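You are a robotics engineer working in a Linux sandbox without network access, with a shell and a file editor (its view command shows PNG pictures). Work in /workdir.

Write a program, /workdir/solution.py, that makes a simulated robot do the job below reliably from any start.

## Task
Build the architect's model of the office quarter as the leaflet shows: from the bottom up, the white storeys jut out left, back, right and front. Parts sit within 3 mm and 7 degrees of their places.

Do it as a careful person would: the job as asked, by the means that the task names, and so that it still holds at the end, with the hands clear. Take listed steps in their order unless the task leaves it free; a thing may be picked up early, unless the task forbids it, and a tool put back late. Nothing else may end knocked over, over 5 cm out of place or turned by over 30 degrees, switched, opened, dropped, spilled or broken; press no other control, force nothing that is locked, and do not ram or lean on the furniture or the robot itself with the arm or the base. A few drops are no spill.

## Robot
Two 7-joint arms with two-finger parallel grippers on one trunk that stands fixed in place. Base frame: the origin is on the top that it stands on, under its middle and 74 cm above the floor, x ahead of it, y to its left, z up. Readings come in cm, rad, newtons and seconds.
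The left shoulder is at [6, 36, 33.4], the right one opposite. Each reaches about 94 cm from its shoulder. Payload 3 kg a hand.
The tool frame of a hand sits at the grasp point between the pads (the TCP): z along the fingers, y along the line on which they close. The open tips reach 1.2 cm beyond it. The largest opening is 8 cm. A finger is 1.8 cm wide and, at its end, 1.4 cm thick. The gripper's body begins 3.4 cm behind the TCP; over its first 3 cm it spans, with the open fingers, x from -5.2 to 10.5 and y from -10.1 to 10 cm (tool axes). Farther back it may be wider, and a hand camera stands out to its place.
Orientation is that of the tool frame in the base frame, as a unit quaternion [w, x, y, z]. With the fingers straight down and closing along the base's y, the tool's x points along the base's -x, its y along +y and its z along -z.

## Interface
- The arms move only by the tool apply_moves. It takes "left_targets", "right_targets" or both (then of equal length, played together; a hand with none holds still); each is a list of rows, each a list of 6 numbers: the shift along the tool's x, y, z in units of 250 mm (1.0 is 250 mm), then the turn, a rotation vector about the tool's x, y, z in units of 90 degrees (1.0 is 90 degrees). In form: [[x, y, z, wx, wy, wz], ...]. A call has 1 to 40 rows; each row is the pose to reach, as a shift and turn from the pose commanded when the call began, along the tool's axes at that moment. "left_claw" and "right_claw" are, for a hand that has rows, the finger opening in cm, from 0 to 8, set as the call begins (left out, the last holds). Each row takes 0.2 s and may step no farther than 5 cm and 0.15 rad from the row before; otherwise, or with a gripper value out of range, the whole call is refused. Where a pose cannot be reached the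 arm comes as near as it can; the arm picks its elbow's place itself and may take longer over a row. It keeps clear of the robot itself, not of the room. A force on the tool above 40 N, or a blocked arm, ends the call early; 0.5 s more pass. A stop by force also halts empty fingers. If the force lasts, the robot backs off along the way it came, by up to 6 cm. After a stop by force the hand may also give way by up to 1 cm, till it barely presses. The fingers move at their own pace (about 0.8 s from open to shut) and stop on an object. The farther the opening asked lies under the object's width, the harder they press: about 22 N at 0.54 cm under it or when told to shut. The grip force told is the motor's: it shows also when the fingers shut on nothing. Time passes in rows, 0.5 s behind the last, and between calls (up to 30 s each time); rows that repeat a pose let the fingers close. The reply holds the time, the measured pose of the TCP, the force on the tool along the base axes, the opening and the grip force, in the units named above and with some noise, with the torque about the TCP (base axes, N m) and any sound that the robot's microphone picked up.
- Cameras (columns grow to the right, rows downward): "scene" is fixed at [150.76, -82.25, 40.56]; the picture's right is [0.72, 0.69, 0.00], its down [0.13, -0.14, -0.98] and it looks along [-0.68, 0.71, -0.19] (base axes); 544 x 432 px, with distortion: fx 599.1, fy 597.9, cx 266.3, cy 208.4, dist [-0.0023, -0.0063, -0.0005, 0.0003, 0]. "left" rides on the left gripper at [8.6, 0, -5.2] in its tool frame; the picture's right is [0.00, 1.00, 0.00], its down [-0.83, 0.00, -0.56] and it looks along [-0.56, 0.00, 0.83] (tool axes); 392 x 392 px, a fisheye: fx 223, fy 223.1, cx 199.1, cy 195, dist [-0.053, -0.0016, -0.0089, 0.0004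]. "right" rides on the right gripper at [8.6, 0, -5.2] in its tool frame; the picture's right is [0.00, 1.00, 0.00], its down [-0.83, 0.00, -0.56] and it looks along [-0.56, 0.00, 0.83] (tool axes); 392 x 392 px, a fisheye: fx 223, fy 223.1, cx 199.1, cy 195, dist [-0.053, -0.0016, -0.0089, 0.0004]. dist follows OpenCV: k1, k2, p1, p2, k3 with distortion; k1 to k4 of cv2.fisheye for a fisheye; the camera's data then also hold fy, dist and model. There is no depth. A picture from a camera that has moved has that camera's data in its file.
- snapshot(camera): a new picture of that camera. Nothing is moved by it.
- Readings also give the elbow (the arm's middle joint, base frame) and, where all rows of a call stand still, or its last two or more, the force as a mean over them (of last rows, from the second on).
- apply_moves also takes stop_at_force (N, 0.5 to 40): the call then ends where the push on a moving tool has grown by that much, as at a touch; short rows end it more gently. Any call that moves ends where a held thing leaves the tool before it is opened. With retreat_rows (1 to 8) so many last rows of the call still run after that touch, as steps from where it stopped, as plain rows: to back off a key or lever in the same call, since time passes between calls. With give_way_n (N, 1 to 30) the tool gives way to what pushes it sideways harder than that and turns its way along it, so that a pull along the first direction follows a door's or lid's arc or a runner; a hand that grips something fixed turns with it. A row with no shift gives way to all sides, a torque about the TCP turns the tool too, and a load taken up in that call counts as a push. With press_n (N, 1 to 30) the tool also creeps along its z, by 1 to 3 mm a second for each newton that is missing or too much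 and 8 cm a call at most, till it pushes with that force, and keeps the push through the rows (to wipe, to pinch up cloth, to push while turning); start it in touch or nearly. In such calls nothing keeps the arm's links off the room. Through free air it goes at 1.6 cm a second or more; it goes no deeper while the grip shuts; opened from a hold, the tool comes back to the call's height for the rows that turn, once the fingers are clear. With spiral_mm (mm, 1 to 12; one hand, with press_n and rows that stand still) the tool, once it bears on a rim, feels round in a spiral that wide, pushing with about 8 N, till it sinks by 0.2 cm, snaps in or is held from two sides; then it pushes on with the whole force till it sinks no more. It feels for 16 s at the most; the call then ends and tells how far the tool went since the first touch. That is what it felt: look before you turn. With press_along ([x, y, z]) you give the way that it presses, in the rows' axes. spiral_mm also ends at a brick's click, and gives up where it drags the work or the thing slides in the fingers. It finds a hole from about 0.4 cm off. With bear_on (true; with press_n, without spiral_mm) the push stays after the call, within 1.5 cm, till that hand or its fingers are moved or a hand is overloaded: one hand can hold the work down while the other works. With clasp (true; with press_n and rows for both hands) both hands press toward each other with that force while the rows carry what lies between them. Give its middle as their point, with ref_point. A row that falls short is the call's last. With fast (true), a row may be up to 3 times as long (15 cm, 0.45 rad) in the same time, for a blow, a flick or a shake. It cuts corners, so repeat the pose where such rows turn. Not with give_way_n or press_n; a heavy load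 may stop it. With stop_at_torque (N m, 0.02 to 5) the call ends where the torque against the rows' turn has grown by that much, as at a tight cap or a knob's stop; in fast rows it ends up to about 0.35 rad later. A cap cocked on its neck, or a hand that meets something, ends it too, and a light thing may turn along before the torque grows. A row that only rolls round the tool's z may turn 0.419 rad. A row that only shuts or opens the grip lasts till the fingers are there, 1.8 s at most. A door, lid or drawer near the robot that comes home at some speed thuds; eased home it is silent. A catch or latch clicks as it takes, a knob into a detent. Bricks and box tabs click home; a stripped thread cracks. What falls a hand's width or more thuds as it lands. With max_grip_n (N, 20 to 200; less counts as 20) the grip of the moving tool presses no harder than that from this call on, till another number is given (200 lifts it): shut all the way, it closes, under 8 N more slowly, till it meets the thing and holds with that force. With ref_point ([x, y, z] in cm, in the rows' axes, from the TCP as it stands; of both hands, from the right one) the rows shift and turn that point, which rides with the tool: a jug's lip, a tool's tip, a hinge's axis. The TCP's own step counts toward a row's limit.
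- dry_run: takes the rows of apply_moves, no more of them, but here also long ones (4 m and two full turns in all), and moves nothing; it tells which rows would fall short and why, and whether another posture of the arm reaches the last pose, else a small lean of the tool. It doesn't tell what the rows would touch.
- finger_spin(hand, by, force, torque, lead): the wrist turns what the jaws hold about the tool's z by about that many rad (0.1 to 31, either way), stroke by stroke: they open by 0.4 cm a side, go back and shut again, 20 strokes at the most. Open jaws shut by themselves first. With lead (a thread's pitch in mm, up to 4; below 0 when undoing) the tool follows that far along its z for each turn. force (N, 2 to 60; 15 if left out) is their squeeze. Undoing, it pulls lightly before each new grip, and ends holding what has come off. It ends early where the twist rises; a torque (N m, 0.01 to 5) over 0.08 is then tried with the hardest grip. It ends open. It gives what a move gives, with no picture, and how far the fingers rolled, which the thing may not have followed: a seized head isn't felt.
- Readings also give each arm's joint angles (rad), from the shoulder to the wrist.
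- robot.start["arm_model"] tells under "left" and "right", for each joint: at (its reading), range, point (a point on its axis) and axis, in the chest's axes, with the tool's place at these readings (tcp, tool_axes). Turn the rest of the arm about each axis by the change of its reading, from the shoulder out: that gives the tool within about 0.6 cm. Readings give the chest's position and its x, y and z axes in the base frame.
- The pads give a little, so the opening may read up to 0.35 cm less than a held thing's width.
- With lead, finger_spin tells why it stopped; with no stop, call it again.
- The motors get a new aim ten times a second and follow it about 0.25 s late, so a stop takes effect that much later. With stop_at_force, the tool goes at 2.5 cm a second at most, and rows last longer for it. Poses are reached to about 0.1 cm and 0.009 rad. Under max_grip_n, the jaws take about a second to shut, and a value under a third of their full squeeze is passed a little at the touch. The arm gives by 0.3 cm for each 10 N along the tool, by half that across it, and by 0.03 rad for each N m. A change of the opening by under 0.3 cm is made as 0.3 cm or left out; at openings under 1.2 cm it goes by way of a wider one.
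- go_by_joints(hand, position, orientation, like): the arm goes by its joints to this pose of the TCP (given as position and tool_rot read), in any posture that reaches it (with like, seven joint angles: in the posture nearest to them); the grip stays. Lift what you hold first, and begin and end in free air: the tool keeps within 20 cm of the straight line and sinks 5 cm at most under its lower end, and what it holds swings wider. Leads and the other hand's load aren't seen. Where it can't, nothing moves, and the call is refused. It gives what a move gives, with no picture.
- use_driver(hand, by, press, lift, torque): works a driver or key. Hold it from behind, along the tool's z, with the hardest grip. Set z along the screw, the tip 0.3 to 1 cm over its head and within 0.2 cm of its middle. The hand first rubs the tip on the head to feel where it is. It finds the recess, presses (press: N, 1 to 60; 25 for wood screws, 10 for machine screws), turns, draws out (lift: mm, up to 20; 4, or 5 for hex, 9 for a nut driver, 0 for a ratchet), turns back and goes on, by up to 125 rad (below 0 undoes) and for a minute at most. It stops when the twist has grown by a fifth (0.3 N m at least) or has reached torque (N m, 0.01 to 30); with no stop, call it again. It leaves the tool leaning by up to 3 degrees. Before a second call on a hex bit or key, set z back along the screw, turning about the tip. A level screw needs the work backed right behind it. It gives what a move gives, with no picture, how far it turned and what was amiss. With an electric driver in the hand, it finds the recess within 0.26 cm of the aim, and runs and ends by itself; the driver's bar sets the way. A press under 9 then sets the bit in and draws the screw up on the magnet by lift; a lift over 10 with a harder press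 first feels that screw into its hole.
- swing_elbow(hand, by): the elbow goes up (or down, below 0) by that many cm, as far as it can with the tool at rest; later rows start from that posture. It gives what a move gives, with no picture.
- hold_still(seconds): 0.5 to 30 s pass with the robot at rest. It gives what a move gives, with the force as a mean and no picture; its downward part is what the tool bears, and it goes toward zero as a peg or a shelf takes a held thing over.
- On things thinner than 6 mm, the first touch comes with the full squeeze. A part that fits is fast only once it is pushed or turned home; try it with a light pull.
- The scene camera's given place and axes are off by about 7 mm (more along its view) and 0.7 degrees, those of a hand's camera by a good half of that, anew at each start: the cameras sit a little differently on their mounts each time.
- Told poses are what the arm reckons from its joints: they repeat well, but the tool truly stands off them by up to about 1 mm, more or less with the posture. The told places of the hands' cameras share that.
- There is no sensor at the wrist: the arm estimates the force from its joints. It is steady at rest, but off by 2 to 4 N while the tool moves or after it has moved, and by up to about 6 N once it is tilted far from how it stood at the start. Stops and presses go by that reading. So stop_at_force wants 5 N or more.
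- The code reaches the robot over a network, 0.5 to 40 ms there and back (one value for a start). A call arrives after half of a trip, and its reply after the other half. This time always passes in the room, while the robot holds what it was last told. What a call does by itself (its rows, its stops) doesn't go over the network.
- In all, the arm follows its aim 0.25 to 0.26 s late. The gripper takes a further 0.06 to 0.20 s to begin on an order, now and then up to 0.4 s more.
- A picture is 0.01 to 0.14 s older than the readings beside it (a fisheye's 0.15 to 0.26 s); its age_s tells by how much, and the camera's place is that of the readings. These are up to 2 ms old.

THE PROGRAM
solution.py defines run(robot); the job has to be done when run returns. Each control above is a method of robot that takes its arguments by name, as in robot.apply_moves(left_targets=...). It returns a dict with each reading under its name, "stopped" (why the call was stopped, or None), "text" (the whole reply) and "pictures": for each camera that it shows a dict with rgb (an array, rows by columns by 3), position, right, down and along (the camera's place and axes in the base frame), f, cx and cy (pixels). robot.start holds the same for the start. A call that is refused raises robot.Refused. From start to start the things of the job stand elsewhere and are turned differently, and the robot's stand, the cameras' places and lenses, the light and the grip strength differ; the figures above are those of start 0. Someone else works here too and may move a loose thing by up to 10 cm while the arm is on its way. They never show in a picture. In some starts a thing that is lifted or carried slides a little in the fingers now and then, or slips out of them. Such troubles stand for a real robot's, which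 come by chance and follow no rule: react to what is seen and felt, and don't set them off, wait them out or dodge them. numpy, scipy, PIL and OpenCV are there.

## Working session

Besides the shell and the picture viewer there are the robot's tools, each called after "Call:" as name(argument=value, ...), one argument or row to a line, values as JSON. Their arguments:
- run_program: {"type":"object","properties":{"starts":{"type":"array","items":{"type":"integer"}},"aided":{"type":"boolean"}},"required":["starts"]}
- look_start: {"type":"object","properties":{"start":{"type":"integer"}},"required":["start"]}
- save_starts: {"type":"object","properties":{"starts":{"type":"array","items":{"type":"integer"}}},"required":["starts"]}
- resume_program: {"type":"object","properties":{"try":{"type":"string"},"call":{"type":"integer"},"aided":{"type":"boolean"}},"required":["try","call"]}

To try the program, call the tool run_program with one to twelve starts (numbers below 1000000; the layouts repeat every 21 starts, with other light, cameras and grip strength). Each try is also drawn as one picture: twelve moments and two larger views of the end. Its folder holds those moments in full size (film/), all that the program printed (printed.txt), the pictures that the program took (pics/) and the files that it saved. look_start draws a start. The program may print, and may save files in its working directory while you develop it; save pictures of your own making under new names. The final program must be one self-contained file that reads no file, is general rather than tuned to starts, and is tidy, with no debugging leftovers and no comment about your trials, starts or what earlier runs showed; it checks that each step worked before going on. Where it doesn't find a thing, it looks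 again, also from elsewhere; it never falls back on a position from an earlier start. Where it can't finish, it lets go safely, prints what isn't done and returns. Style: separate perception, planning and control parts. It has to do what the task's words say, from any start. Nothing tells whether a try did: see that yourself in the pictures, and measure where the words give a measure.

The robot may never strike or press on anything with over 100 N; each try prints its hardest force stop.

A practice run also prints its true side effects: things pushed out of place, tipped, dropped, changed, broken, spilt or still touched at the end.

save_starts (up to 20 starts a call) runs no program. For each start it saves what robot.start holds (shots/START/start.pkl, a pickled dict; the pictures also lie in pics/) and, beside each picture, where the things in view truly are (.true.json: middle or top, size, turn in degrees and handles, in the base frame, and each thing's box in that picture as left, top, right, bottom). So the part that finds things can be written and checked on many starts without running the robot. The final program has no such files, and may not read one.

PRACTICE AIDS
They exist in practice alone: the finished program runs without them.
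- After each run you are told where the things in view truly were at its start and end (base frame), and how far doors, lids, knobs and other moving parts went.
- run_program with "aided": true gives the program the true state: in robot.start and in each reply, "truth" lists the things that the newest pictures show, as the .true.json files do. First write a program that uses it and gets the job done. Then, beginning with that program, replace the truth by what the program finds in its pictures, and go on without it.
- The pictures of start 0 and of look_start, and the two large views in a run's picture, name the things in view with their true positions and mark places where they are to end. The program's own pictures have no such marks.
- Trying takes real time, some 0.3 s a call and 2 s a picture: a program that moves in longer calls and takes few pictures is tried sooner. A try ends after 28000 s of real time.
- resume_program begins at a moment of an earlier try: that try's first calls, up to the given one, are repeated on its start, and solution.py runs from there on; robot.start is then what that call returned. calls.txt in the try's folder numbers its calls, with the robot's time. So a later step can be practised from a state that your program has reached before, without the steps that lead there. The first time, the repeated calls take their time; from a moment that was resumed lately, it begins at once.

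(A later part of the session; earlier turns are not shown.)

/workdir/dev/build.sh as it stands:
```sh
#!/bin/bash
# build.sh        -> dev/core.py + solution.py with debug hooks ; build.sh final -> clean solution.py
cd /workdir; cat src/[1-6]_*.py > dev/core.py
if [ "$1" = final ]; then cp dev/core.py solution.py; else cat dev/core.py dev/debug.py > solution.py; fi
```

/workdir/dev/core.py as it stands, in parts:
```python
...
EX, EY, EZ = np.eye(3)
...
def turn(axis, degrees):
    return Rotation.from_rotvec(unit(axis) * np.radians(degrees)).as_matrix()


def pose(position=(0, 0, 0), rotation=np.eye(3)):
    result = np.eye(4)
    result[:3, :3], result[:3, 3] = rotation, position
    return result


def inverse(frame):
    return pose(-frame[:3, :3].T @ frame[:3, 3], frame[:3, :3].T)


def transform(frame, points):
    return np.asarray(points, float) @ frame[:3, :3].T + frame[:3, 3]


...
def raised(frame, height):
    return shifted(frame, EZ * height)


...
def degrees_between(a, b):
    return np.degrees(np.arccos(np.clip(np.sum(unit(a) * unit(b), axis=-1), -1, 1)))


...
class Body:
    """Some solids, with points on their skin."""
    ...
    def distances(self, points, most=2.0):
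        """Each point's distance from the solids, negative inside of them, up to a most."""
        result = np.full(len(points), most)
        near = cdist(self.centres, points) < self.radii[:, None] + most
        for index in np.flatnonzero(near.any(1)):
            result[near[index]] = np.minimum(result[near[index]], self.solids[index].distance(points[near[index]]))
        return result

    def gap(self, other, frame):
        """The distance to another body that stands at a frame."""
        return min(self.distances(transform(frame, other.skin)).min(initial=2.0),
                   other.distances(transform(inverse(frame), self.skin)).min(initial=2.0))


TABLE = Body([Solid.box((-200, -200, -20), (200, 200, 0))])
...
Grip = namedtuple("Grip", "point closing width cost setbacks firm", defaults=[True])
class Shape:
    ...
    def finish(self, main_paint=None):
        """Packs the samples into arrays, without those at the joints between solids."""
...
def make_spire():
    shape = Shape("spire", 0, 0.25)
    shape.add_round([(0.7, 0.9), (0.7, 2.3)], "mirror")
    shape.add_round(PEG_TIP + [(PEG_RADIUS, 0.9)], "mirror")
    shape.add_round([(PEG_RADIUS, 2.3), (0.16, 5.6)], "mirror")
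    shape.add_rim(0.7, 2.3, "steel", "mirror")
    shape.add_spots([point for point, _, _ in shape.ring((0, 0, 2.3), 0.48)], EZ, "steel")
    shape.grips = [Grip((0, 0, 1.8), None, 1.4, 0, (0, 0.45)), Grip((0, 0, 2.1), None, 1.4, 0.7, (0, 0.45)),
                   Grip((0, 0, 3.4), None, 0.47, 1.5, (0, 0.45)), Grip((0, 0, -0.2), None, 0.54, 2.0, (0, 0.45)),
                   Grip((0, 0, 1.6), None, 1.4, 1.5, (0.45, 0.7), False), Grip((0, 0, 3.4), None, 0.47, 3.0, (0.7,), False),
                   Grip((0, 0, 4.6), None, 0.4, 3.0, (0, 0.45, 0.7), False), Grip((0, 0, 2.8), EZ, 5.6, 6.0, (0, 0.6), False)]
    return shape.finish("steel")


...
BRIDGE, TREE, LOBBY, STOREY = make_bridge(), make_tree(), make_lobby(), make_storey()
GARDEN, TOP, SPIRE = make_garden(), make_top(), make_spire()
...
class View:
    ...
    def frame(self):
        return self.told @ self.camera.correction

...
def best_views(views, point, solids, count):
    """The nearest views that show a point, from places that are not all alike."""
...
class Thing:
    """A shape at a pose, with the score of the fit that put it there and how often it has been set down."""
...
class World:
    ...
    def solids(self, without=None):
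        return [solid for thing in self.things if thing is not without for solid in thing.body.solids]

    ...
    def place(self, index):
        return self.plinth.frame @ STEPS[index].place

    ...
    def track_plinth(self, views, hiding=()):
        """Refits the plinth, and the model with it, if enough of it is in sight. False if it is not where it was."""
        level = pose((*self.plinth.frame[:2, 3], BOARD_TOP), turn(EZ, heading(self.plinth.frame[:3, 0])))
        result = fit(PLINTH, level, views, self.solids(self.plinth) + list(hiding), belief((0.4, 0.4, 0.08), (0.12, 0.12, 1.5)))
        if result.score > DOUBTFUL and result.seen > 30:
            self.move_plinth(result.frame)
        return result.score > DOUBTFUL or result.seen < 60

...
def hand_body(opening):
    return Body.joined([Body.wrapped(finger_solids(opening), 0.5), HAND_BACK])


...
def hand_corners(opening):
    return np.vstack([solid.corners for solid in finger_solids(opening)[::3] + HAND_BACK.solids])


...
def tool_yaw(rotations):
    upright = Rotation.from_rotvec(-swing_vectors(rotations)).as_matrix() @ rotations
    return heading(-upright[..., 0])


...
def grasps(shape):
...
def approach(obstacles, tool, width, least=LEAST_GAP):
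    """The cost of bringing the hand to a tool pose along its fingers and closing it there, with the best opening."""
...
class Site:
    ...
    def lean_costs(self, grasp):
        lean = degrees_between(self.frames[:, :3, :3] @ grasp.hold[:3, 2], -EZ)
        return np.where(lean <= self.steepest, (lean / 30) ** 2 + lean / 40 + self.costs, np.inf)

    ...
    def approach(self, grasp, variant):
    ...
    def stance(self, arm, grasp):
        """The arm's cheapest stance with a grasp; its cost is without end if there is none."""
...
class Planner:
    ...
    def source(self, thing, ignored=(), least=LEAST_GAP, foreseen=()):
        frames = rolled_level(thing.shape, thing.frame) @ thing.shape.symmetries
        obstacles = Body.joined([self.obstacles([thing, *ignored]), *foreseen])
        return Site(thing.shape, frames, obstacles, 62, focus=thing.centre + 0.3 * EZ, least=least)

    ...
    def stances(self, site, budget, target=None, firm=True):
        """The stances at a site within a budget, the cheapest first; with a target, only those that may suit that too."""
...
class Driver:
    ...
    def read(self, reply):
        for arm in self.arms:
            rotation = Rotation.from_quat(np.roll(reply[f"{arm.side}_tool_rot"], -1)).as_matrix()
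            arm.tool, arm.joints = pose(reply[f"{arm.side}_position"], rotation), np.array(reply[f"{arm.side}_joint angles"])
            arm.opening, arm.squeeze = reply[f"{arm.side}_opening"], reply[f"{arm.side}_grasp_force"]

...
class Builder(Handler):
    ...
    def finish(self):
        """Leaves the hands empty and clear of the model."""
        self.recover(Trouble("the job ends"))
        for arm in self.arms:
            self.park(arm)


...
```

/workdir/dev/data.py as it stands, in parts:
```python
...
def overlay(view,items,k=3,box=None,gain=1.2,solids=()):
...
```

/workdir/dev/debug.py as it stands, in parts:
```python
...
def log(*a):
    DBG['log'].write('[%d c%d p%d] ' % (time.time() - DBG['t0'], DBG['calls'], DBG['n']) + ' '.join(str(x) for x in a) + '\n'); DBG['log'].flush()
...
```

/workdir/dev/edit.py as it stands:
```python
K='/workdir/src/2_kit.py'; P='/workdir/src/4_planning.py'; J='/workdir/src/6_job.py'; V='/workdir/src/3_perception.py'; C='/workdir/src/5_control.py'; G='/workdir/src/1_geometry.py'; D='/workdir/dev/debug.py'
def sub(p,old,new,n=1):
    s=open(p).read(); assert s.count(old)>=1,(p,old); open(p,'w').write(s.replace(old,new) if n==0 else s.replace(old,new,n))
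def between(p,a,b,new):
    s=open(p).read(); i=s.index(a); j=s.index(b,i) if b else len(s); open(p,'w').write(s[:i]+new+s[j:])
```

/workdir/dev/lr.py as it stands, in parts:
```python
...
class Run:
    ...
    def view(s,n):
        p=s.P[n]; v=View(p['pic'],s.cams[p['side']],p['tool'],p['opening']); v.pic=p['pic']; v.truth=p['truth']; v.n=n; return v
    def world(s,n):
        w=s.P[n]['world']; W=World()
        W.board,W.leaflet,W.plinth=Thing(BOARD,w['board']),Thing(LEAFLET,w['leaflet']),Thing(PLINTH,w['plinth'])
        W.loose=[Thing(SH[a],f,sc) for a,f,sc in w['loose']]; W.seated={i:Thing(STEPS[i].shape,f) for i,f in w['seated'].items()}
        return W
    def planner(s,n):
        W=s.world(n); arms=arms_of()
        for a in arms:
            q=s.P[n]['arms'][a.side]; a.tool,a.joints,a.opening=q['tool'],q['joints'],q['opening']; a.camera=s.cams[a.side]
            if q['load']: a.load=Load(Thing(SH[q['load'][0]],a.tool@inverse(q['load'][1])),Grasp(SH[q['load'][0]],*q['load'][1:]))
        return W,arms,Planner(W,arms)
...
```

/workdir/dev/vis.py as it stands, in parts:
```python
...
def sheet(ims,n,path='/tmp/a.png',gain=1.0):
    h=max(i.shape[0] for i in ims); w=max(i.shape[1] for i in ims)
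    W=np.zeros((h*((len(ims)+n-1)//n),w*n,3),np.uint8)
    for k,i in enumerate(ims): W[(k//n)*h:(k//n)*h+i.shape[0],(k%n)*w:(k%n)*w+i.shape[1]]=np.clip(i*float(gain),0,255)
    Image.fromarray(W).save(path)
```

```bash
cd /workdir/dev; for s in 9 11; do echo == $s; grep -A3 "step 9 tree" ../runs/011_start$s/log.txt | grep -v "  track" | cut -c1-130 | head -12;  grep -A4 "find tree" ../runs/011_start$s/log.txt | cut -c1-120 | grep -v "  track"| head -16; done; cat > t_x.py <<'E'
from lr import *
r=Run('011_start9'); q=Run('011_start11')
ims=[]
for R_,pt in ((r,(73.5,None)),(q,(62.4,6.1))):
    W=R_.world(len(R_.P)-1); print([(t.shape.name,t.centre.round(1),t.frame[:3,2].round(2)) for t in W.loose])
    t=W.loose[0]; vs=[R_.view(n) for n in range(len(R_.P)-30,len(R_.P))]
    vs=[R_.view(n) for n in range(60,len(R_.P),2)]
    for v in best_views(vs,t.centre,[],2):
        Wn=R_.world(v.n+1); ims.append(overlay(v,[(x.shape,x.frame) for x in Wn.loose+list(Wn.seated.values())+[Wn.board]],2,None))
vis.sheet(ims,2)
E
OMP_NUM_THREADS=1 python3 t_x.py
```

```text
== 9
[1756 c283 p85] ==== step 9 tree 4
[1761 c283 p85] PLAN none 0.4s
[1764 c283 p85] PLAN none 0.3s
[1765 c283 p85] PLAN none 1.3s
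--
[1853 c301 p92] ==== step 9 tree 4
[1855 c301 p92] PLAN none 0.3s
[1858 c301 p92] PLAN none 0.4s
[1861 c301 p92] PLAN none 2.3s
--
[2043 c350 p114] ==== step 9 tree 4
[2046 c350 p114] PLAN none 0.3s
[383 c67 p28] find tree 3.4s 
      0.66 [70.71  8.85  0.01] lean 0.0 yaw 0.0 truth far 
      0.61 [76.16 -0.85  1.12] lean 89.6 yaw -89.2 truth d [-0.04  0.02  0.04] tilt 90/89.6 dyaw -0.0 
      0.58 [50.42 27.05  2.02] lean 89.4 yaw 169.8 truth far 
      0.51 [63.31  8.3   1.51] lean 80.5 yaw -164.7 truth far
--
[1808 c292 p89] find tree 1.6s 
      0.51 [63.48  8.26  1.99] lean 88.9 yaw -161.9 truth far
[1843 c299 p91]   elbow left [-0.17 -0.26 -0.02  2.44 -0.    0.97 -1.75]
[1853 c301 p92] look_closer 
      0.47 [63.63  8.29  2.03] lean 88.7 yaw -159.9 truth far
--
[1909 c310 p96] find tree 1.7s 
      0.49 [63.51  8.29  2.01] lean 89.2 yaw -161.7 truth far
[1952 c318 p99] look_closer 
      0.48 [63.54  8.28  1.95] lean 87.9 yaw -160.1 truth far
== 11
[1937 c290 p86] ==== step 9 tree 4
[1940 c290 p86] PLAN none 0.3s
[1943 c290 p86] PLAN none 0.3s
[1945 c290 p86] PLAN none 1.7s
--
[2034 c308 p93] ==== step 9 tree 4
[2038 c308 p93] PLAN none 0.3s
[2043 c308 p93] PLAN none 0.4s
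[2044 c308 p93] PLAN none 1.2s
--
[2247 c358 p115] ==== step 9 tree 4
[2251 c358 p115] PLAN none 0.3s
[639 c79 p34] find tree 7.3s 
      0.61 [70.35 17.71 -0.  ] lean 0.0 yaw 48.8 truth far 
      0.59 [71.84  0.78  1.96] lean 88.5 yaw -92.7 truth far 
      0.53 [63.78  4.05  2.54] lean 97.9 yaw -141.2 truth d [-0.12 -0.08  0.2 ] tilt 90/97.9 dyaw 0.0 
      0.48 [63.85 24.96  2.12] lean 91.0 yaw -114.2 truth far
--
[1990 c300 p90] find tree 1.8s 
      0.47 [64.04  4.24  1.95] lean 88.5 yaw -138.3 truth d [-0.01  0.01 -0.08] tilt 90/88.5 dyaw -0.0
[2034 c308 p93] look_closer 
      0.53 [63.98  4.19  1.96] lean 88.9 yaw -139.8 truth d [-0.04 -0.   -0.09] tilt 90/88.9 dyaw 0.0
[2034 c308 p93] ==== step 9 tree 4
--
[2096 c317 p97] find tree 8.2s 
      0.44 [64.    4.22  1.76] lean 86.3 yaw -138.8 truth d [-0.03  0.   -0.18] tilt 90/86.3 dyaw 0.0
[2143 c324 p99]   elbow left [-0.16 -0.27 -0.02  2.44 -0.01  0.97 -1.74]
[2151 c326 p100] look_closer 
[('tree', array([62.7, 10.7,  2.1]), array([-0.34,  0.94,  0.05]))]
[('tree', array([62.4,  6.1,  2. ]), array([-0.65,  0.76,  0.01]))]
```

View /tmp/a.png

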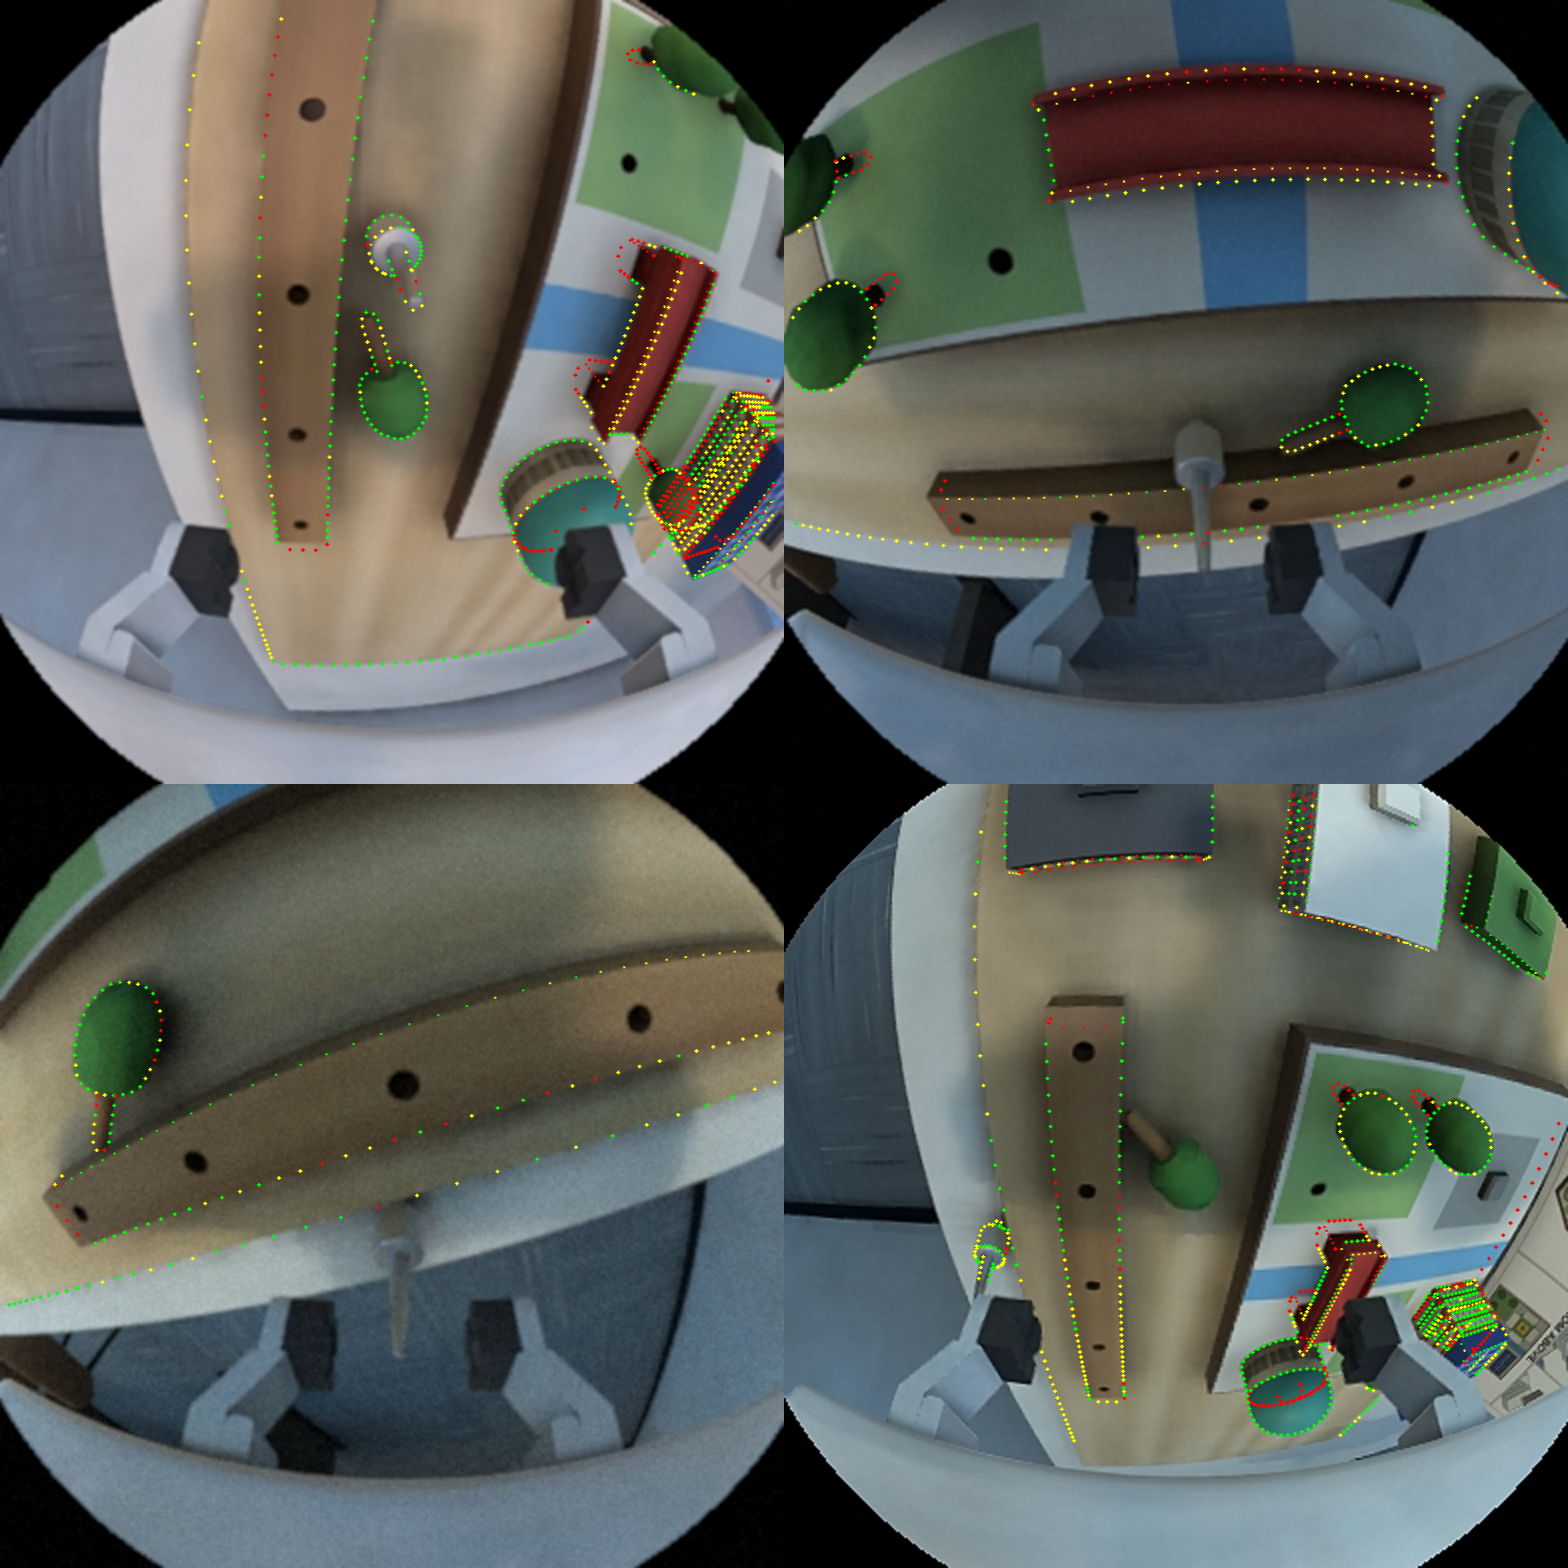

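```bash
cd /workdir/dev; cat > why.py <<'E'
from lr import *
import sys,collections,time
np.set_printoptions(precision=2,suppress=True,linewidth=200)
def why(run,n,pt):
    r=Run(run); W,arms,P=r.planner(n)
    t=min(W.loose,key=lambda t:np.linalg.norm(t.centre[:2]-pt)); print(run,n,t.shape.name,t.centre,t.frame[:3,2],'board',W.board.centre)
    site=P.source(t); others=[('table',TABLE)]+[(x.shape.name,x.body) for x in W.things if x is not t]
    res=[]
    for g in grasps(t.shape):
        lc=site.lean_costs(g)
        for v in np.flatnonzero(np.isfinite(lc)):
            tool=site.frames[v]@g.hold; hand=hand_body(round(min(8,g.width+.6),1))
            if transform(tool,hand_corners(3.0))[:,2].min()<0.5: continue
            gaps=[(b.gap(hand,tool),nm) for nm,b in others]
            res.append((min(gaps),g.fits,g.width,g.cost,g.firm,degrees_between(tool[:3,2],-EZ),tool_yaw(tool[:3,:3]),tool[:3,3],g,v))
    res.sort(key=lambda x:-x[0][0])
    for x in [x for x in res if x[1]][:8]: print('  gap %.2f %s'%x[0],x[1],x[2],'%.1f'%x[3],x[4],'lean %.0f yaw %.0f'%x[5:7],x[7],site.approach(x[8],x[9]),[round(site.stance(a,x[8]).cost,1) for a in arms])
    print('  unfit',[(round(x[0][0],2),x[2]) for x in res if not x[1]][:6])
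    st=P.stances(site,12,firm=False); print('  stances',len(st),[(s.arm.side,round(s.cost,1),s.grasp.width) for s in st[:5]])
    return W,arms,P,t,st
if __name__=='__main__':
    why('011_start11',93,(62.4,6.1)); why('011_start9',92,(62.7,10.7)); why('011_start3',36,(62.7,18.9))
E
OMP_NUM_THREADS=1 python3 why.py; grep -B3 -A3 "RESCUE" ../runs/011_start4/log.txt | cut -c1-150
```

```text
011_start11 93 spire [70.15 11.04  2.78] [ 0.01 -0.01  1.  ] board [53.45 13.07  1.17]
  gap 2.00 board True 0.47 1.9 True lean 1 yaw -5 [70.16 11.03  4.16] (0.0, 2.3) [np.float64(0.8), np.float64(2.9)]
  gap 2.00 board True 0.47 1.9 True lean 1 yaw 10 [70.16 11.03  4.16] (0.0, 2.3) [np.float64(0.8), np.float64(2.9)]
  gap 2.00 board True 0.47 1.9 True lean 1 yaw 175 [70.16 11.03  4.16] (0.0, 2.3) [np.float64(0.8), np.float64(2.9)]
  gap 2.00 board True 0.47 1.9 True lean 1 yaw -170 [70.16 11.03  4.16] (0.0, 2.3) [np.float64(0.8), np.float64(2.9)]
  gap 2.00 board True 0.47 3.6 False lean 15 yaw -5 [69.9  11.05  4.38] (0.0, 2.3) [np.float64(1.3), np.float64(1.6)]
  gap 2.00 board True 0.47 3.6 False lean 15 yaw 175 [70.43 11.    4.37] (0.0, 2.3) [np.float64(1.3), np.float64(1.6)]
  gap 2.00 board True 0.47 3.6 False lean 15 yaw -170 [70.43 11.07  4.37] (0.0, 2.3) [np.float64(1.3), np.float64(1.6)]
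  gap 2.00 board True 0.47 3.6 False lean 1 yaw -5 [70.16 11.02  4.41] (0.0, 2.3) [np.float64(0.8), np.float64(2.9)]
  unfit [(np.float64(1.29), 0.47), (np.float64(1.28), 0.47), (np.float64(1.28), 0.47), (np.float64(1.28), 0.47), (np.float64(1.28), 0.47), (np.float64(1.28), 0.47)]
  stances 125 [('left', np.float64(1.1), 1.4), ('left', np.float64(1.5), 1.4), ('left', np.float64(1.8), 1.4), ('left', np.float64(1.8), 1.4), ('left', np.float64(1.8), 1.4)]
011_start9 92 spire [63.01  5.69  3.72] [-0.01 -0.01  1.  ] board [53.69  8.15  1.27]
  gap 2.00 board True 0.4 3.6 False lean 44 yaw -159 [63.65  5.92  6.26] (0.0, 2.2) [np.float64(4.2), np.float64(4.4)]
  gap 2.00 board True 0.4 3.4 False lean 31 yaw 81 [62.91  5.28  6.19] (0.0, 2.2) [np.float64(2.5), np.float64(2.7)]
  gap 2.00 board True 0.4 3.4 False lean 31 yaw 96 [63.01  5.28  6.19] (0.0, 2.2) [np.float64(2.5), np.float64(2.7)]
  gap 2.00 board True 0.4 3.4 False lean 30 yaw 141 [63.27  5.42  6.2 ] (0.0, 2.2) [np.float64(2.5), np.float64(2.7)]
  gap 2.00 board True 0.4 3.4 False lean 29 yaw 156 [63.33  5.5   6.2 ] (0.0, 2.2) [np.float64(2.5), np.float64(2.7)]
  gap 2.00 board True 0.4 3.4 False lean 29 yaw 171 [63.36  5.6   6.2 ] (0.0, 2.2) [np.float64(2.5), np.float64(2.7)]
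  gap 2.00 board True 0.4 3.4 False lean 29 yaw -174 [63.36  5.7   6.2 ] (0.0, 2.2) [np.float64(2.5), np.float64(2.7)]
  gap 2.00 board True 0.4 3.4 False lean 29 yaw -159 [63.34  5.8   6.2 ] (0.0, 2.2) [np.float64(2.5), np.float64(2.7)]
  unfit [(np.float64(1.0), 0.47), (np.float64(0.91), 0.47), (np.float64(0.89), 0.47), (np.float64(0.81), 0.47), (np.float64(0.8), 0.47), (np.float64(0.8), 0.47)]
  stances 123 [('left', np.float64(1.9), 1.4), ('right', np.float64(2.0), 1.4), ('left', np.float64(2.1), 1.4), ('left', np.float64(2.2), 0.47), ('right', np.float64(2.2), 1.4)]
011_start3 36 tree [62.72 18.93  2.06] [-0.29 -0.96 -0.01] board [53.82 12.37  1.27]
  gap -0.09 board True 2.3 2.6 False lean 15 yaw -107 [62.18 18.09  3.04] (inf, None) [inf, inf]
  gap -0.09 board True 2.3 2.6 False lean 15 yaw 73 [62.18 18.09  3.04] (inf, None) [inf, inf]
  gap -0.11 board True 2.3 2.6 False lean 21 yaw -105 [62.11 17.83  3.01] (inf, None) [inf, inf]
  gap -0.11 board True 2.3 2.6 False lean 21 yaw 75 [62.11 17.83  3.01] (inf, None) [inf, inf]
  gap -0.20 board True 5.0 5.5 False lean 30 yaw 163 [62.27 19.06  2.86] (inf, None) [inf, inf]
  gap -0.20 board True 5.0 5.5 False lean 30 yaw 163 [62.27 19.06  2.86] (inf, None) [inf, inf]
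  gap -0.20 board True 5.0 5.5 False lean 30 yaw 163 [62.27 19.06  2.86] (inf, None) [inf, inf]
  gap -0.20 board True 5.0 5.5 False lean 30 yaw 163 [62.27 19.06  2.86] (inf, None) [inf, inf]
  unfit [(np.float64(-0.06), 2.4), (np.float64(-0.06), 2.4), (np.float64(-0.18), 2.4), (np.float64(-0.18), 2.4), (np.float64(-0.18), 2.4), (np.float64(-0.19), 2.4)]
  stances 0 []
[1129 c161 p63]   elbow left [-0.16 -0.27 -0.02  2.44 -0.01  0.96 -1.75]
[1140 c163 p64] look_closer 
      0.43 [67.16 13.38  0.9 ] lean 0.0 yaw 6.8 truth d [ 0.06  0.08 -0.  ] tilt 0/0.0 dyaw -0.0
[1148 c163 p64] RESCUE tree False 6.0s
[1150 c163 p64] ==== step 0 lower wing floor
[1155 c163 p64] PLAN wing floor cost 3.2 seats True 4.7s
      pick left c0.9 tcp [65.13 44.17  2.64] lean 0 yaw -4 w4.4 o6.2 hold [0.   0.   1.73]
```

```bash
cd /workdir/dev; python3 - <<'E'
from edit import *
sub('why.py',"t=min(W.loose,key","t=min([x for x in W.loose if x.shape is TREE],key")
sub('why.py',"why('011_start11',93,(62.4,6.1)); why('011_start9',92,(62.7,10.7)); why('011_start3',36,(62.7,18.9))","why('011_start11',94,(62.4,6.1)); why('011_start11',40,(62.4,6.1)); why('011_start9',92,(62.7,10.7)); why('011_start9',35,(62.7,10.7))")
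sub('why.py',"[:8]","[:4]")
E
cat > t_x.py <<'E'
from why import *
for run,ns in (('011_start11',(40,85)),('011_start9',(35,84))):
    for n in ns: why(run,n,(62.4,6.1) if '11' in run[5:] else (62.7,10.7))
print([(g.width,g.hold[:3,1],g.hold[:3,2],g.hold[:3,3],g.fits) for g in grasps(TREE) if g.width==2.4 and abs(g.hold[0,2])>.99])
E
OMP_NUM_THREADS=1 python3 t_x.py; grep -n "def finger_solids" -A16 ../src/*.py | cut -d- -f3-
```

```text
011_start11 40 tree [62.41  6.1   1.92] [-0.66  0.75  0.  ] board [53.45 13.07  1.17]
  gap 0.07 board True 2.3 2.6 False lean 15 yaw 131 [61.58  6.64  2.92] (inf, None) [inf, inf]
  gap 0.07 board True 2.3 2.6 False lean 15 yaw -49 [61.58  6.64  2.92] (inf, None) [inf, inf]
  gap -0.08 board True 2.3 2.6 False lean 21 yaw -51 [61.42  6.84  2.89] (inf, None) [inf, inf]
  gap -0.08 board True 2.3 2.6 False lean 21 yaw 129 [61.42  6.84  2.89] (inf, None) [inf, inf]
  unfit [(np.float64(0.64), 2.4), (np.float64(0.64), 2.4), (np.float64(0.54), 2.4), (np.float64(0.54), 2.4), (np.float64(0.41), 2.4), (np.float64(0.41), 2.4)]
  stances 0 []
011_start11 85 tree [62.35  6.1   1.93] [-0.66  0.75  0.01] board [53.45 13.07  1.17]
  gap -0.23 board True 2.3 2.6 False lean 21 yaw 133 [61.75  7.18  2.9 ] (inf, None) [inf, inf]
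  gap -0.26 board True 2.3 2.6 False lean 33 yaw 135 [61.57  7.35  2.8 ] (inf, None) [inf, inf]
  gap -0.27 board True 2.3 2.6 False lean 16 yaw -49 [61.91  6.61  2.93] (inf, None) [inf, inf]
  gap -0.27 board True 2.3 2.6 False lean 16 yaw 131 [61.91  6.61  2.93] (inf, None) [inf, inf]
  unfit [(np.float64(0.61), 2.4), (np.float64(0.61), 2.4), (np.float64(0.45), 2.4), (np.float64(0.45), 2.4), (np.float64(0.36), 2.4), (np.float64(0.36), 2.4)]
  stances 0 []
011_start9 35 tree [62.73 10.65  2.01] [-0.32  0.95  0.05] board [53.69  8.15  1.27]
  gap -0.03 board True 2.3 2.6 False lean 15 yaw 108 [62.19 11.42  3.05] (inf, None) [inf, inf]
  gap -0.03 board True 2.3 2.6 False lean 15 yaw -72 [62.19 11.42  3.05] (inf, None) [inf, inf]
  gap -0.05 board True 2.3 2.6 False lean 19 yaw 106 [62.11 11.67  3.03] (inf, None) [inf, inf]
  gap -0.05 board True 2.3 2.6 False lean 19 yaw -74 [62.11 11.67  3.03] (inf, None) [inf, inf]
  unfit [(np.float64(-0.02), 2.4), (np.float64(-0.02), 2.4), (np.float64(-0.13), 2.4), (np.float64(-0.13), 2.4), (np.float64(-0.2), 2.4), (np.float64(-0.21), 2.4)]
  stances 0 []
011_start9 84 tree [62.76 10.66  2.04] [-0.32  0.94  0.08] board [53.69  8.15  1.27]
  gap -0.34 board True 0.54 3.4 False lean 16 yaw -71 [63.73  8.4   2.6 ] (inf, None) [inf, inf]
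  gap -0.35 board True 0.54 3.4 False lean 16 yaw 109 [63.73  8.4   2.6 ] (inf, None) [inf, inf]
  gap -0.35 board True 0.54 1.0 True lean 10 yaw -71 [63.23  9.25  2.24] (inf, None) [inf, inf]
  gap -0.36 board True 5.0 5.0 False lean 16 yaw 19 [62.85 10.67  2.36] (inf, None) [inf, inf]
  unfit [(np.float64(-0.31), 2.4), (np.float64(-0.32), 2.4), (np.float64(-0.32), 2.4), (np.float64(-0.32), 2.4), (np.float64(-0.32), 2.4), (np.float64(-0.33), 2.4)]
  stances 0 []
[(2.4, array([0.  , 0.87, 0.5 ]), array([1., 0., 0.]), array([-0.53,  0.  ,  3.45]), np.False_), (2.4, array([0.  , 0.87, 0.5 ]), array([1., 0., 0.]), array([-0.93,  0.  ,  3.45]), np.False_), (2.4, array([0.  , 0.87, 0.5 ]), array([-1.,  0., -0.]), array([ 0.53, -0.  ,  3.45]), np.False_), (2.4, array([0.  , 0.87, 0.5 ]), array([-1.,  0., -0.]), array([ 0.93, -0.  ,  3.45]), np.False_), (2.4, array([-0.  , -0.87, -0.5 ]), array([1., 0., 0.]), array([-0.53,  0.  ,  3.45]), np.False_), (2.4, array([-0.  , -0.87, -0.5 ]), array([1., 0., 0.]), array([-0.93,  0.  ,  3.45]), np.False_), (2.4, array([-0.  , -0.87, -0.5 ]), array([-1., -0.,  0.]), array([0.53, 0.  , 3.45]), np.False_), (2.4, array([-0.  , -0.87, -0.5 ]), array([-1., -0.,  0.]), array([0.93, 0.  , 3.45]), np.False_)]
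../src/3_perception.py:30:def finger_solids(opening, margin=0.0):
    """The two fingers in the tool frame, each as pad, slanted shank and root."""
    solids = []
    for side in (-1, 1):
        def layer(z, inner, outer, half):
            return [(x * (half + margin), side * (opening / 2 + y), z)
                    for x in (-1, 1) for y in (inner, outer + margin)]
        solids.append(Solid(layer(1.22 + margin, 0, 1.42, 0.9) + layer(-0.6 - margin, 0, 1.5, 0.92)))
        solids.append(Solid(layer(-0.5, 0.9 - margin, 1.5, 0.95) + layer(-2.2, 1.3 - margin, 2.62, 1.05)))
        solids.append(Solid(layer(-2.1, 1.0 - margin, 2.62, 1.05) + layer(-3.5, 1.0 - margin, 2.62, 1.05)))
    return solids


class Camera:
    """What is learned about a hand's camera: its true seat on the mount and its white."""

    def __init__(self):
```

```bash
cd /workdir/dev; cat > t_lane.py <<'E'
from lr import *
import sys,time
np.set_printoptions(precision=2,suppress=True,linewidth=200)
r=Run('011_start11'); W,arms,P=r.planner(40)
W.loose=[]; W.seated={}
rng=np.random.default_rng(1); shape={'tree':TREE,'spire':SPIRE}[sys.argv[1]]
fixed=Body(W.solids()); cases=[]
while len(cases)<int(sys.argv[2]):
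    side=rng.choice([-1,1],p=[.3,.7]); 
    c=transform(W.board.frame,(rng.uniform(-10,10),-12+side*rng.uniform(2,5),0))
    lean=90 if shape is TREE else 96
    R=turn(EZ,rng.uniform(0,360))@turn(EX,lean); f=pose(c-R@shape.anchor,R)
    pts=transform(f,shape.skin); base=0.9 if abs(transform(inverse(W.board.frame),transform(f,shape.anchor))[1])<15.95 else 0
    f=raised(f,base-pts[:,2].min()); pts=transform(f,shape.skin)
    if fixed.distances(pts).min()>-0.03: cases.append(f)
bad=0;t0=time.time();lv={}
for f in cases:
    t=Thing(shape,f); W.loose=[t]; got=None
    for least in (0.1,0,-0.2):
        site=P.source(t,least=least); st=P.stances(site,12,firm=False)
        if st: got=least; break
    lv[got]=lv.get(got,0)+1
    if got is None or got<0:
        l=inverse(W.board.frame)@f; print(got,'anchor',transform(l,shape.anchor)-(0,-12,0),'axis',l[:3,2])
print(lv,time.time()-t0)
E
python3 - <<'E'
from edit import *
between(K,"    shape.grips = [Grip((0, 0, 3.45), None, 2.3, 0, (0, 0.4)), Grip((0, 0, 0.95)","    return shape.finish()",'''    shape.grips = [Grip((0, 0, 3.45), None, 2.3, 0, (0, 0.4)), Grip((0, 0, 0.95), None, 0.54, 1.0, (0, 0.45)),
                   Grip((0, 0, 0.5), None, 0.54, 2.0, (0, 0.45)), Grip((0, 0, 3.45), None, 2.3, 2.0, (0.7,), False),
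                   Grip((0, 0, 3.45), turn(EX, 25) @ EY, 2.6, 2.0, (0.2, 0.6), False),
                   Grip((0, 0, 3.45), turn(EX, 45) @ EY, 2.7, 3.0, (0.2, 0.6), False),
                   Grip((0, -0.5, 3.8), turn(EX, 60) @ EY, 2.85, 4.0, (0.2, 0.6), False),
                   Grip((0, 0, 0.95), None, 0.54, 3.0, (0.7,), False), Grip((0, 0, 0.1), None, 0.54, 3.0, (0.45, 0.7), False),
                   Grip((0, 0, 2.5), EZ, 5.0, 5.0, (0, 0.6), False)]
''')
E
bash build.sh; cat > t_x.py <<'E'
from lr import *
for w in (2.6,2.7,2.85):
    print(w,[(g.hold[:3,2].round(1),bool(g.fits)) for g in grasps(TREE) if g.width==w and abs(g.hold[0,2])>.99 and g.hold[1,1]>0], sum(g.fits for g in grasps(TREE) if g.width==w))
c=TREE.solids[0].corners
for a,p in ((25,(0,0,3.45)),(45,(0,0,3.45)),(60,(0,-.5,3.8))): d=(c-p)@(turn(EX,a)@EY); print(a,d.min(),d.max())
E
OMP_NUM_THREADS=1 python3 t_x.py
```

```text
2.6 [(array([1., 0., 0.]), True), (array([1., 0., 0.]), True), (array([-1.,  0., -0.]), True), (array([-1.,  0., -0.]), True)] 84
2.7 [(array([1., 0., 0.]), True), (array([1., 0., 0.]), True), (array([-1.,  0., -0.]), True), (array([-1.,  0., -0.]), True)] 52
2.85 [(array([1., 0., 0.]), True), (array([1., 0., 0.]), True), (array([-1.,  0., -0.]), True), (array([-1.,  0., -0.]), True)] 68
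25 -1.286664222603108 1.2836594652568292
45 -1.3435028842544963 1.4142135623727061
60 -1.3856406460542636 1.441025403784958
```

```bash
cd /workdir/dev; (OMP_NUM_THREADS=1 python3 t_lane.py tree 100 > /tmp/l1.txt &  OMP_NUM_THREADS=1 python3 t_lane.py spire 100 > /tmp/l2.txt; wait); cat /tmp/l1.txt /tmp/l2.txt | cut -c1-100
```

```text
{0.1: 98, 0: 2} 316.69515109062195
-0.2 anchor [9.27 2.45 1.69] axis [ 0.99 -0.11 -0.11]
None anchor [-4.97  2.23  1.7 ] axis [-0.97  0.23 -0.1 ]
-0.2 anchor [ 9.04 -2.46  1.69] axis [ 0.99  0.06 -0.11]
None anchor [-6.5  -2.58  1.7 ] axis [ 0.97  0.23 -0.11]
-0.2 anchor [7.69 2.95 1.69] axis [-0.99 -0.13 -0.1 ]
None anchor [-8.76  2.28  1.71] axis [-0.97  0.23 -0.1 ]
None anchor [3.86 2.49 1.69] axis [-0.98 -0.15 -0.1 ]
-0.2 anchor [-7.24 -4.95  0.81] axis [-0.99 -0.02 -0.1 ]
-0.2 anchor [-3.92  2.52  1.7 ] axis [ 0.99 -0.09 -0.11]
-0.2 anchor [-1.61  2.8   1.7 ] axis [-0.99 -0.12 -0.1 ]
None anchor [-9.25  2.31  1.71] axis [ 0.98  0.15 -0.11]
None anchor [-0.05 -2.29  1.7 ] axis [ 0.99  0.08 -0.11]
None anchor [-2.56  2.35  1.7 ] axis [ 0.98  0.15 -0.11]
-0.2 anchor [-4.53  3.03  1.7 ] axis [-0.99  0.04 -0.1 ]
{0: 4, 0.1: 82, -0.2: 7, None: 7} 89.8706202507019
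```

```bash
cd /workdir/dev; python3 - <<'E'
from edit import *
sub(K,"Grip((0, 0, 4.6), None, 0.4, 3.0, (0, 0.45, 0.7), False), Grip((0, 0, 2.8), EZ, 5.6, 6.0, (0, 0.6), False)]","Grip((0, 0, 4.6), None, 0.4, 3.0, (0, 0.45, 0.7), False), Grip((0, 0, 2.8), EZ, 5.6, 6.0, (0, 0.6), False),\n                   Grip((0, 0, 1.6), turn(EX, 40) @ EY, 2.0, 6.0, (0.45, 0.7), False)]")
E
bash build.sh; OMP_NUM_THREADS=1 python3 t_lane.py spire 100 | tail -5 | cut -c1-100; for s in 2 7 9; do echo == $s; grep -E "INSPECT|confirm tree|lower|step [6-9] |TROUBLE|stands_home" ../runs/011_start$s/log.txt | sed -n '/step 6/,$p' | awk '/step 10/{exit} {print}' | grep -B4 -A4 INSPECT | sed -E 's/^\[[0-9]+ /[/; s/ +/ /g' | cut -c1-70 | head -24 | paste - - ; done
```

```text
None anchor [-9.25  2.31  1.71] axis [ 0.98  0.15 -0.11]
None anchor [-0.05 -2.29  1.7 ] axis [ 0.99  0.08 -0.11]
None anchor [-2.56  2.35  1.7 ] axis [ 0.98  0.15 -0.11]
-0.2 anchor [-4.53  3.03  1.7 ] axis [-0.99  0.04 -0.1 ]
{0: 4, 0.1: 82, -0.2: 7, None: 7} 89.11604857444763
== 2
[c242 p69] stands_home True [0.17 1.2 ]	[c244 p69] TROUBLE the right arm did not get through: the arm fell sho
[c266 p77] confirm tree 1 True [0.08 2.35]	[c266 p77] confirm tree 2 False [0.37 2.09]
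[c266 p77] INSPECT tree 2	[c275 p80] confirm tree 2 False [0.4 1.86]
[c285 p84] ==== step 7 tree 2	[c299 p87] lower 1.10 
[c303 p88] lower 0.05 spiral	--
[c335 p96] lower 1.10 	[c340 p97] lower -0.02 spiral
[c341 p98] stands_home True [0.45 0.84]	[c344 p99] confirm tree 3 False [0.85 0.63]
[c344 p99] INSPECT tree 3	[c352 p102] confirm tree 3 False [0.85 0.63]
[c352 p102] ==== step 8 tree 3	[c380 p108] lower 0.05 
[c381 p109] stands_home True [0.05 0.46]	
== 7
[c182 p54] ==== step 6 tree 1	[c209 p60] lower -0.00 
[c210 p61] stands_home True [ 0.4 11.82]	[c213 p62] confirm tree 1 False [ 0.22 12.24]
[c213 p62] INSPECT tree 1	[c222 p65] confirm tree 1 False [ 0.13 10.06]
[c222 p65] ==== step 7 tree 2	[c251 p71] lower -0.01 
[c252 p72] stands_home True [0.02 0.47]	--
[c350 p95] lower 1.10 	[c354 p96] lower 0.05 spiral
[c355 p97] stands_home True [0.08 0.46]	[c358 p98] confirm tree 4 False [0.32 1.84]
[c358 p98] INSPECT tree 4	[c368 p101] confirm tree 4 False [0.36 1.42]
[c378 p103] lower 0.70 	[c382 p104] lower 0.70 
[c386 p105] lower 0.70 	--
[c514 p133] confirm tree 1 True [0.05 0.56]	[c514 p133] confirm tree 2 True [0.04 1.86]
[c514 p133] confirm tree 3 True [0.03 0.99]	[c514 p133] confirm tree 4 False [0.45 1.12]
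== 9
[c216 p65] ==== step 8 tree 3	[c244 p71] lower -0.05 
[c245 p72] stands_home True [0.08 0.38]	[c248 p73] confirm tree 3 False [0.39 0.88]
[c248 p73] INSPECT tree 3	[c256 p76] confirm tree 3 False [0.39 1.67]
[c266 p80] ==== step 8 tree 3	[c279 p83] lower -0.10 
[c280 p84] stands_home True [0.04 0.57]	
```

```bash
cd /workdir/dev; cat > t_x.py <<'E'
from lr import *
ims=[]
for run,i,ns in (('2',7,(68,77,78,79)),('2',8,(97,99,100,101)),('7',6,(60,62,63,64)),('7',9,(96,98,99,100)),('9',8,(71,73,74,75))):
    r=Run('011_start'+run)
    for n in ns:
        W=r.world(n); v=r.view(n); W.track_plinth([v]); f=W.place(i)
        im=overlay(v,[(TREE,f)],3,(f[:3,3]+(0,0,2.6),48)); 
        t=[t for t in v.truth if 'tree' in t['name'] and np.linalg.norm(t['centre']-transform(f,TREE.centre))<1.5]
        cv2.putText(im,f'{run} p{n} '+(f"{t[0]['tilt']} {(t[0]['centre']-transform(f,TREE.centre)).round(1)}" if t else ''),(3,14),0,.5,(255,255,255)); ims.append(im)
vis.sheet(ims,4)
E
OMP_NUM_THREADS=1 python3 t_x.py
```

```text
(no output)
```

View /tmp/a.png

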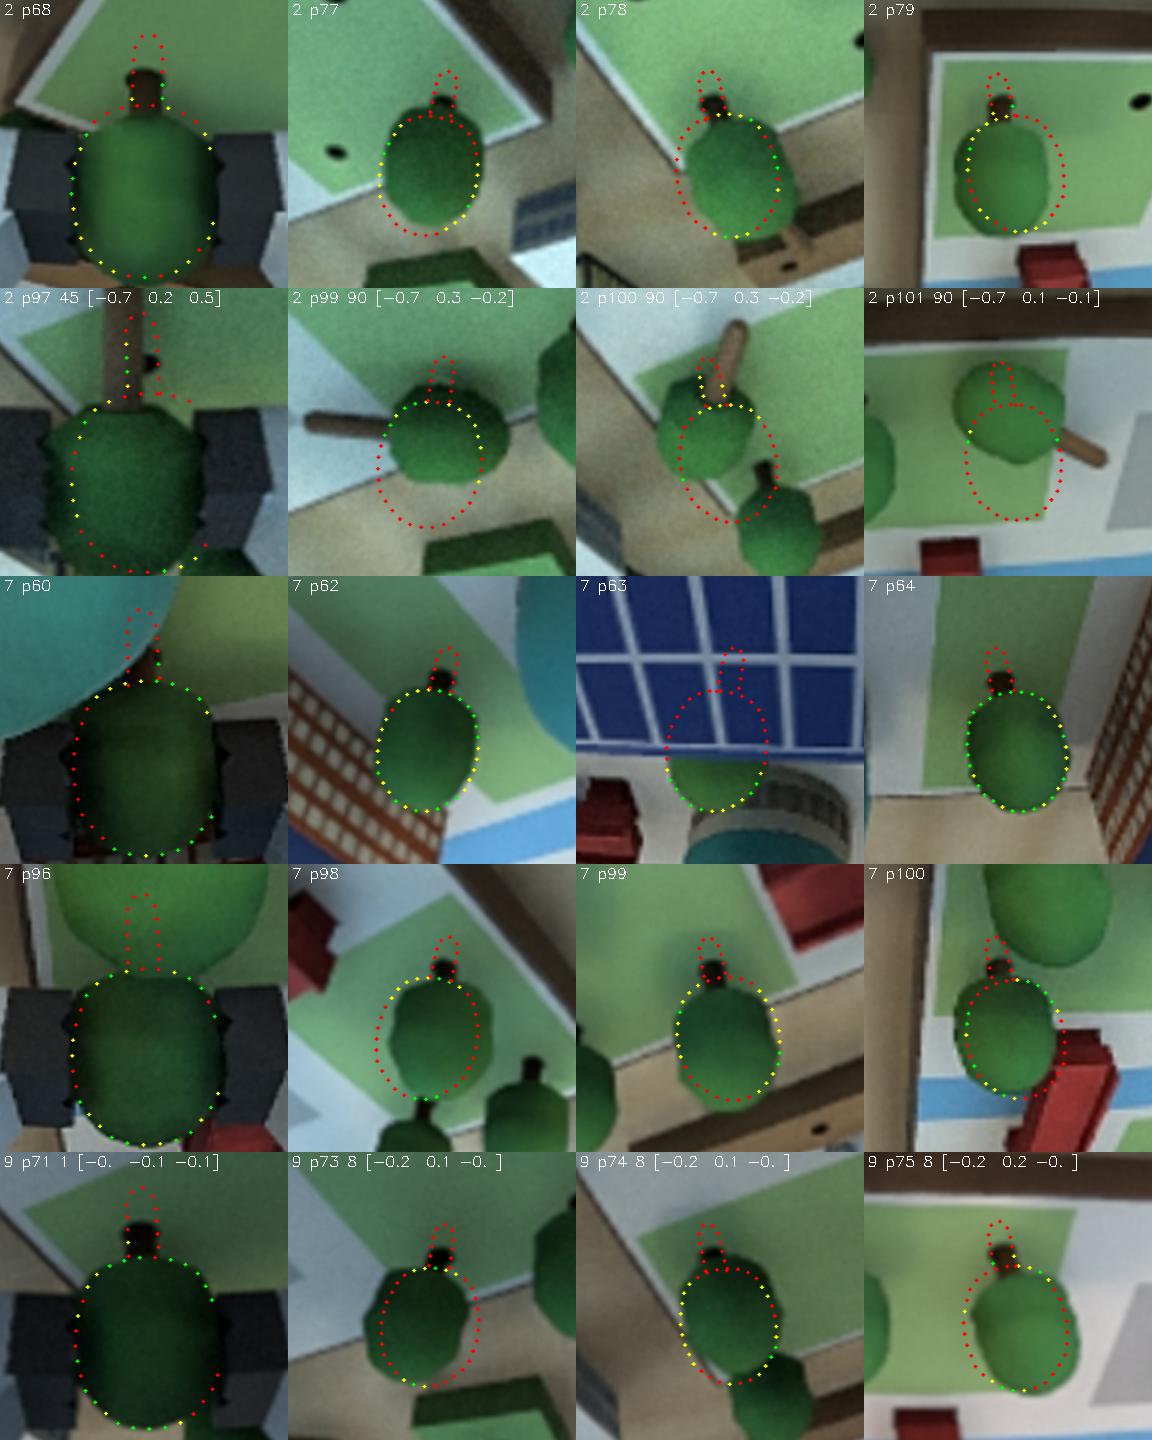

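```bash
cd /workdir/dev; cat > t_tree.py <<'E'
from lr import *
import sys
np.set_printoptions(precision=2,suppress=True,linewidth=200)
for d in sorted(glob.glob('/workdir/runs/'+sys.argv[1]+'*'),key=lambda s:int(s.split('start')[1])):
    r=Run(d); L=open(d+'/log.txt').read().split('\n'); first=None; out=[]
    for n,p in enumerate(r.P[:-2]):
        q=p['arms'][p['side']]
        if not q['load'] or q['load'][0]!='tree' or 'seat' not in p['caller']: first=None; continue
        if 'sight_seat' in p['caller'] and first is None: first=n
        if 'stands_home' in p['caller']:
            i=[k for k in r.P[n+1]['world']['seated'] if k not in p['world']['seated']]
            if not i: continue
            i=i[0]; W=r.world(n+1); R=q['tool'][:3,:3]
            p1=r.P[first+1]; h1=r.P[first+1]['arms'][p['side']]['load'][1]; W1=r.world(first+1)
            t1=W1.place(i); hold=h1
            # tool xy of first attempt (upright tree at aim)
            f1=q['tool']@inverse(hold); first_err=(transform(f1,(0,0,0))-W1.place(i)[:3,3])
            W2=r.world(min(n+2,len(r.P)-1)); 
            after=(transform(W2.seated[i].frame,TREE.anchor)-transform(W2.place(i),TREE.anchor))@R if i in W2.seated else None
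            held=(transform(W.seated[i].frame,TREE.anchor)-transform(W.place(i),TREE.anchor))@R
            seg=[l for l in L if f' p{n}]' in l or f' p{n-0}] ' in l]
            sp=any('sank and' in l for l in seg); F=[l.split('F [')[1].split(']')[0].split()[-1] for l in seg if 'F [' in l]
            if n-first>1 or np.linalg.norm(after[:2])>.2: print(d.split('start')[1],i,p['side'][0],'n',n-first,'S' if sp else ' ','hold z %.2f'%hold[2,3],'tool moved',(first_err@R)[:2],'crown held',held[:2],'after',after[:2],F[-1:])
            first=None
E
OMP_NUM_THREADS=1 python3 t_tree.py 011_
```

```text
0 7 l n 2   hold z 3.70 tool moved [-0.05  0.  ] crown held [-0.    0.01] after [ 0.01 -0.03] ['1.6']
2 7 r n 2   hold z 3.73 tool moved [-0.25  0.02] crown held [-0.11 -0.  ] after [-0.11 -0.  ] ['15.9']
2 7 l n 2   hold z 3.64 tool moved [ 0.05 -0.02] crown held [ 0.03 -0.  ] after [ 0.03 -0.01] ['4.9']
2 8 l n 2   hold z 3.89 tool moved [ 0.12 -0.36] crown held [ 0.09 -0.39] after [ 0.75 -0.38] ['3.3']
3 8 r n 1   hold z 4.22 tool moved [-0.03  0.  ] crown held [-0.03  0.  ] after [ 0.36 -0.18] ['0.3']
3 8 l n 2 S hold z 3.65 tool moved [-0.03 -0.19] crown held [ 0.02 -0.17] after [ 0.09 -0.19] ['1.4']
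4 6 r n 2   hold z 3.76 tool moved [ 0.04 -0.04] crown held [ 0.14 -0.04] after [-0.02  0.08] ['4.5']
5 6 l n 1   hold z 3.77 tool moved [ 0.05 -0.01] crown held [ 0.1  -0.03] after [ 0.35 -0.15] ['6.8']
6 7 l n 2   hold z 3.84 tool moved [ 0.   -0.05] crown held [-0.03 -0.03] after [-0.01 -0.03] ['0.6']
6 9 r n 2   hold z 4.15 tool moved [-0.05 -0.04] crown held [-0.03 -0.02] after [0.26 0.02] ['6.4']
7 9 r n 2   hold z 3.76 tool moved [ 0.04 -0.05] crown held [ 0.04 -0.05] after [ 0.2  -0.26] ['1.9']
8 6 l n 2 S hold z 3.70 tool moved [ 0.14 -0.01] crown held [ 0.11 -0.02] after [-0.04  0.  ] ['-0.6']
9 8 l n 1   hold z 4.16 tool moved [-0.04 -0.05] crown held [-0.04 -0.04] after [ 0.39 -0.  ] ['5.1']
10 6 l n 2 S hold z 3.87 tool moved [ 0.08 -0.12] crown held [ 0.11 -0.09] after [0.07 0.05] ['0.9']
10 8 r n 2   hold z 3.75 tool moved [ 0.   -0.07] crown held [ 0.02 -0.04] after [ 0.07 -0.01] ['1.3']
```

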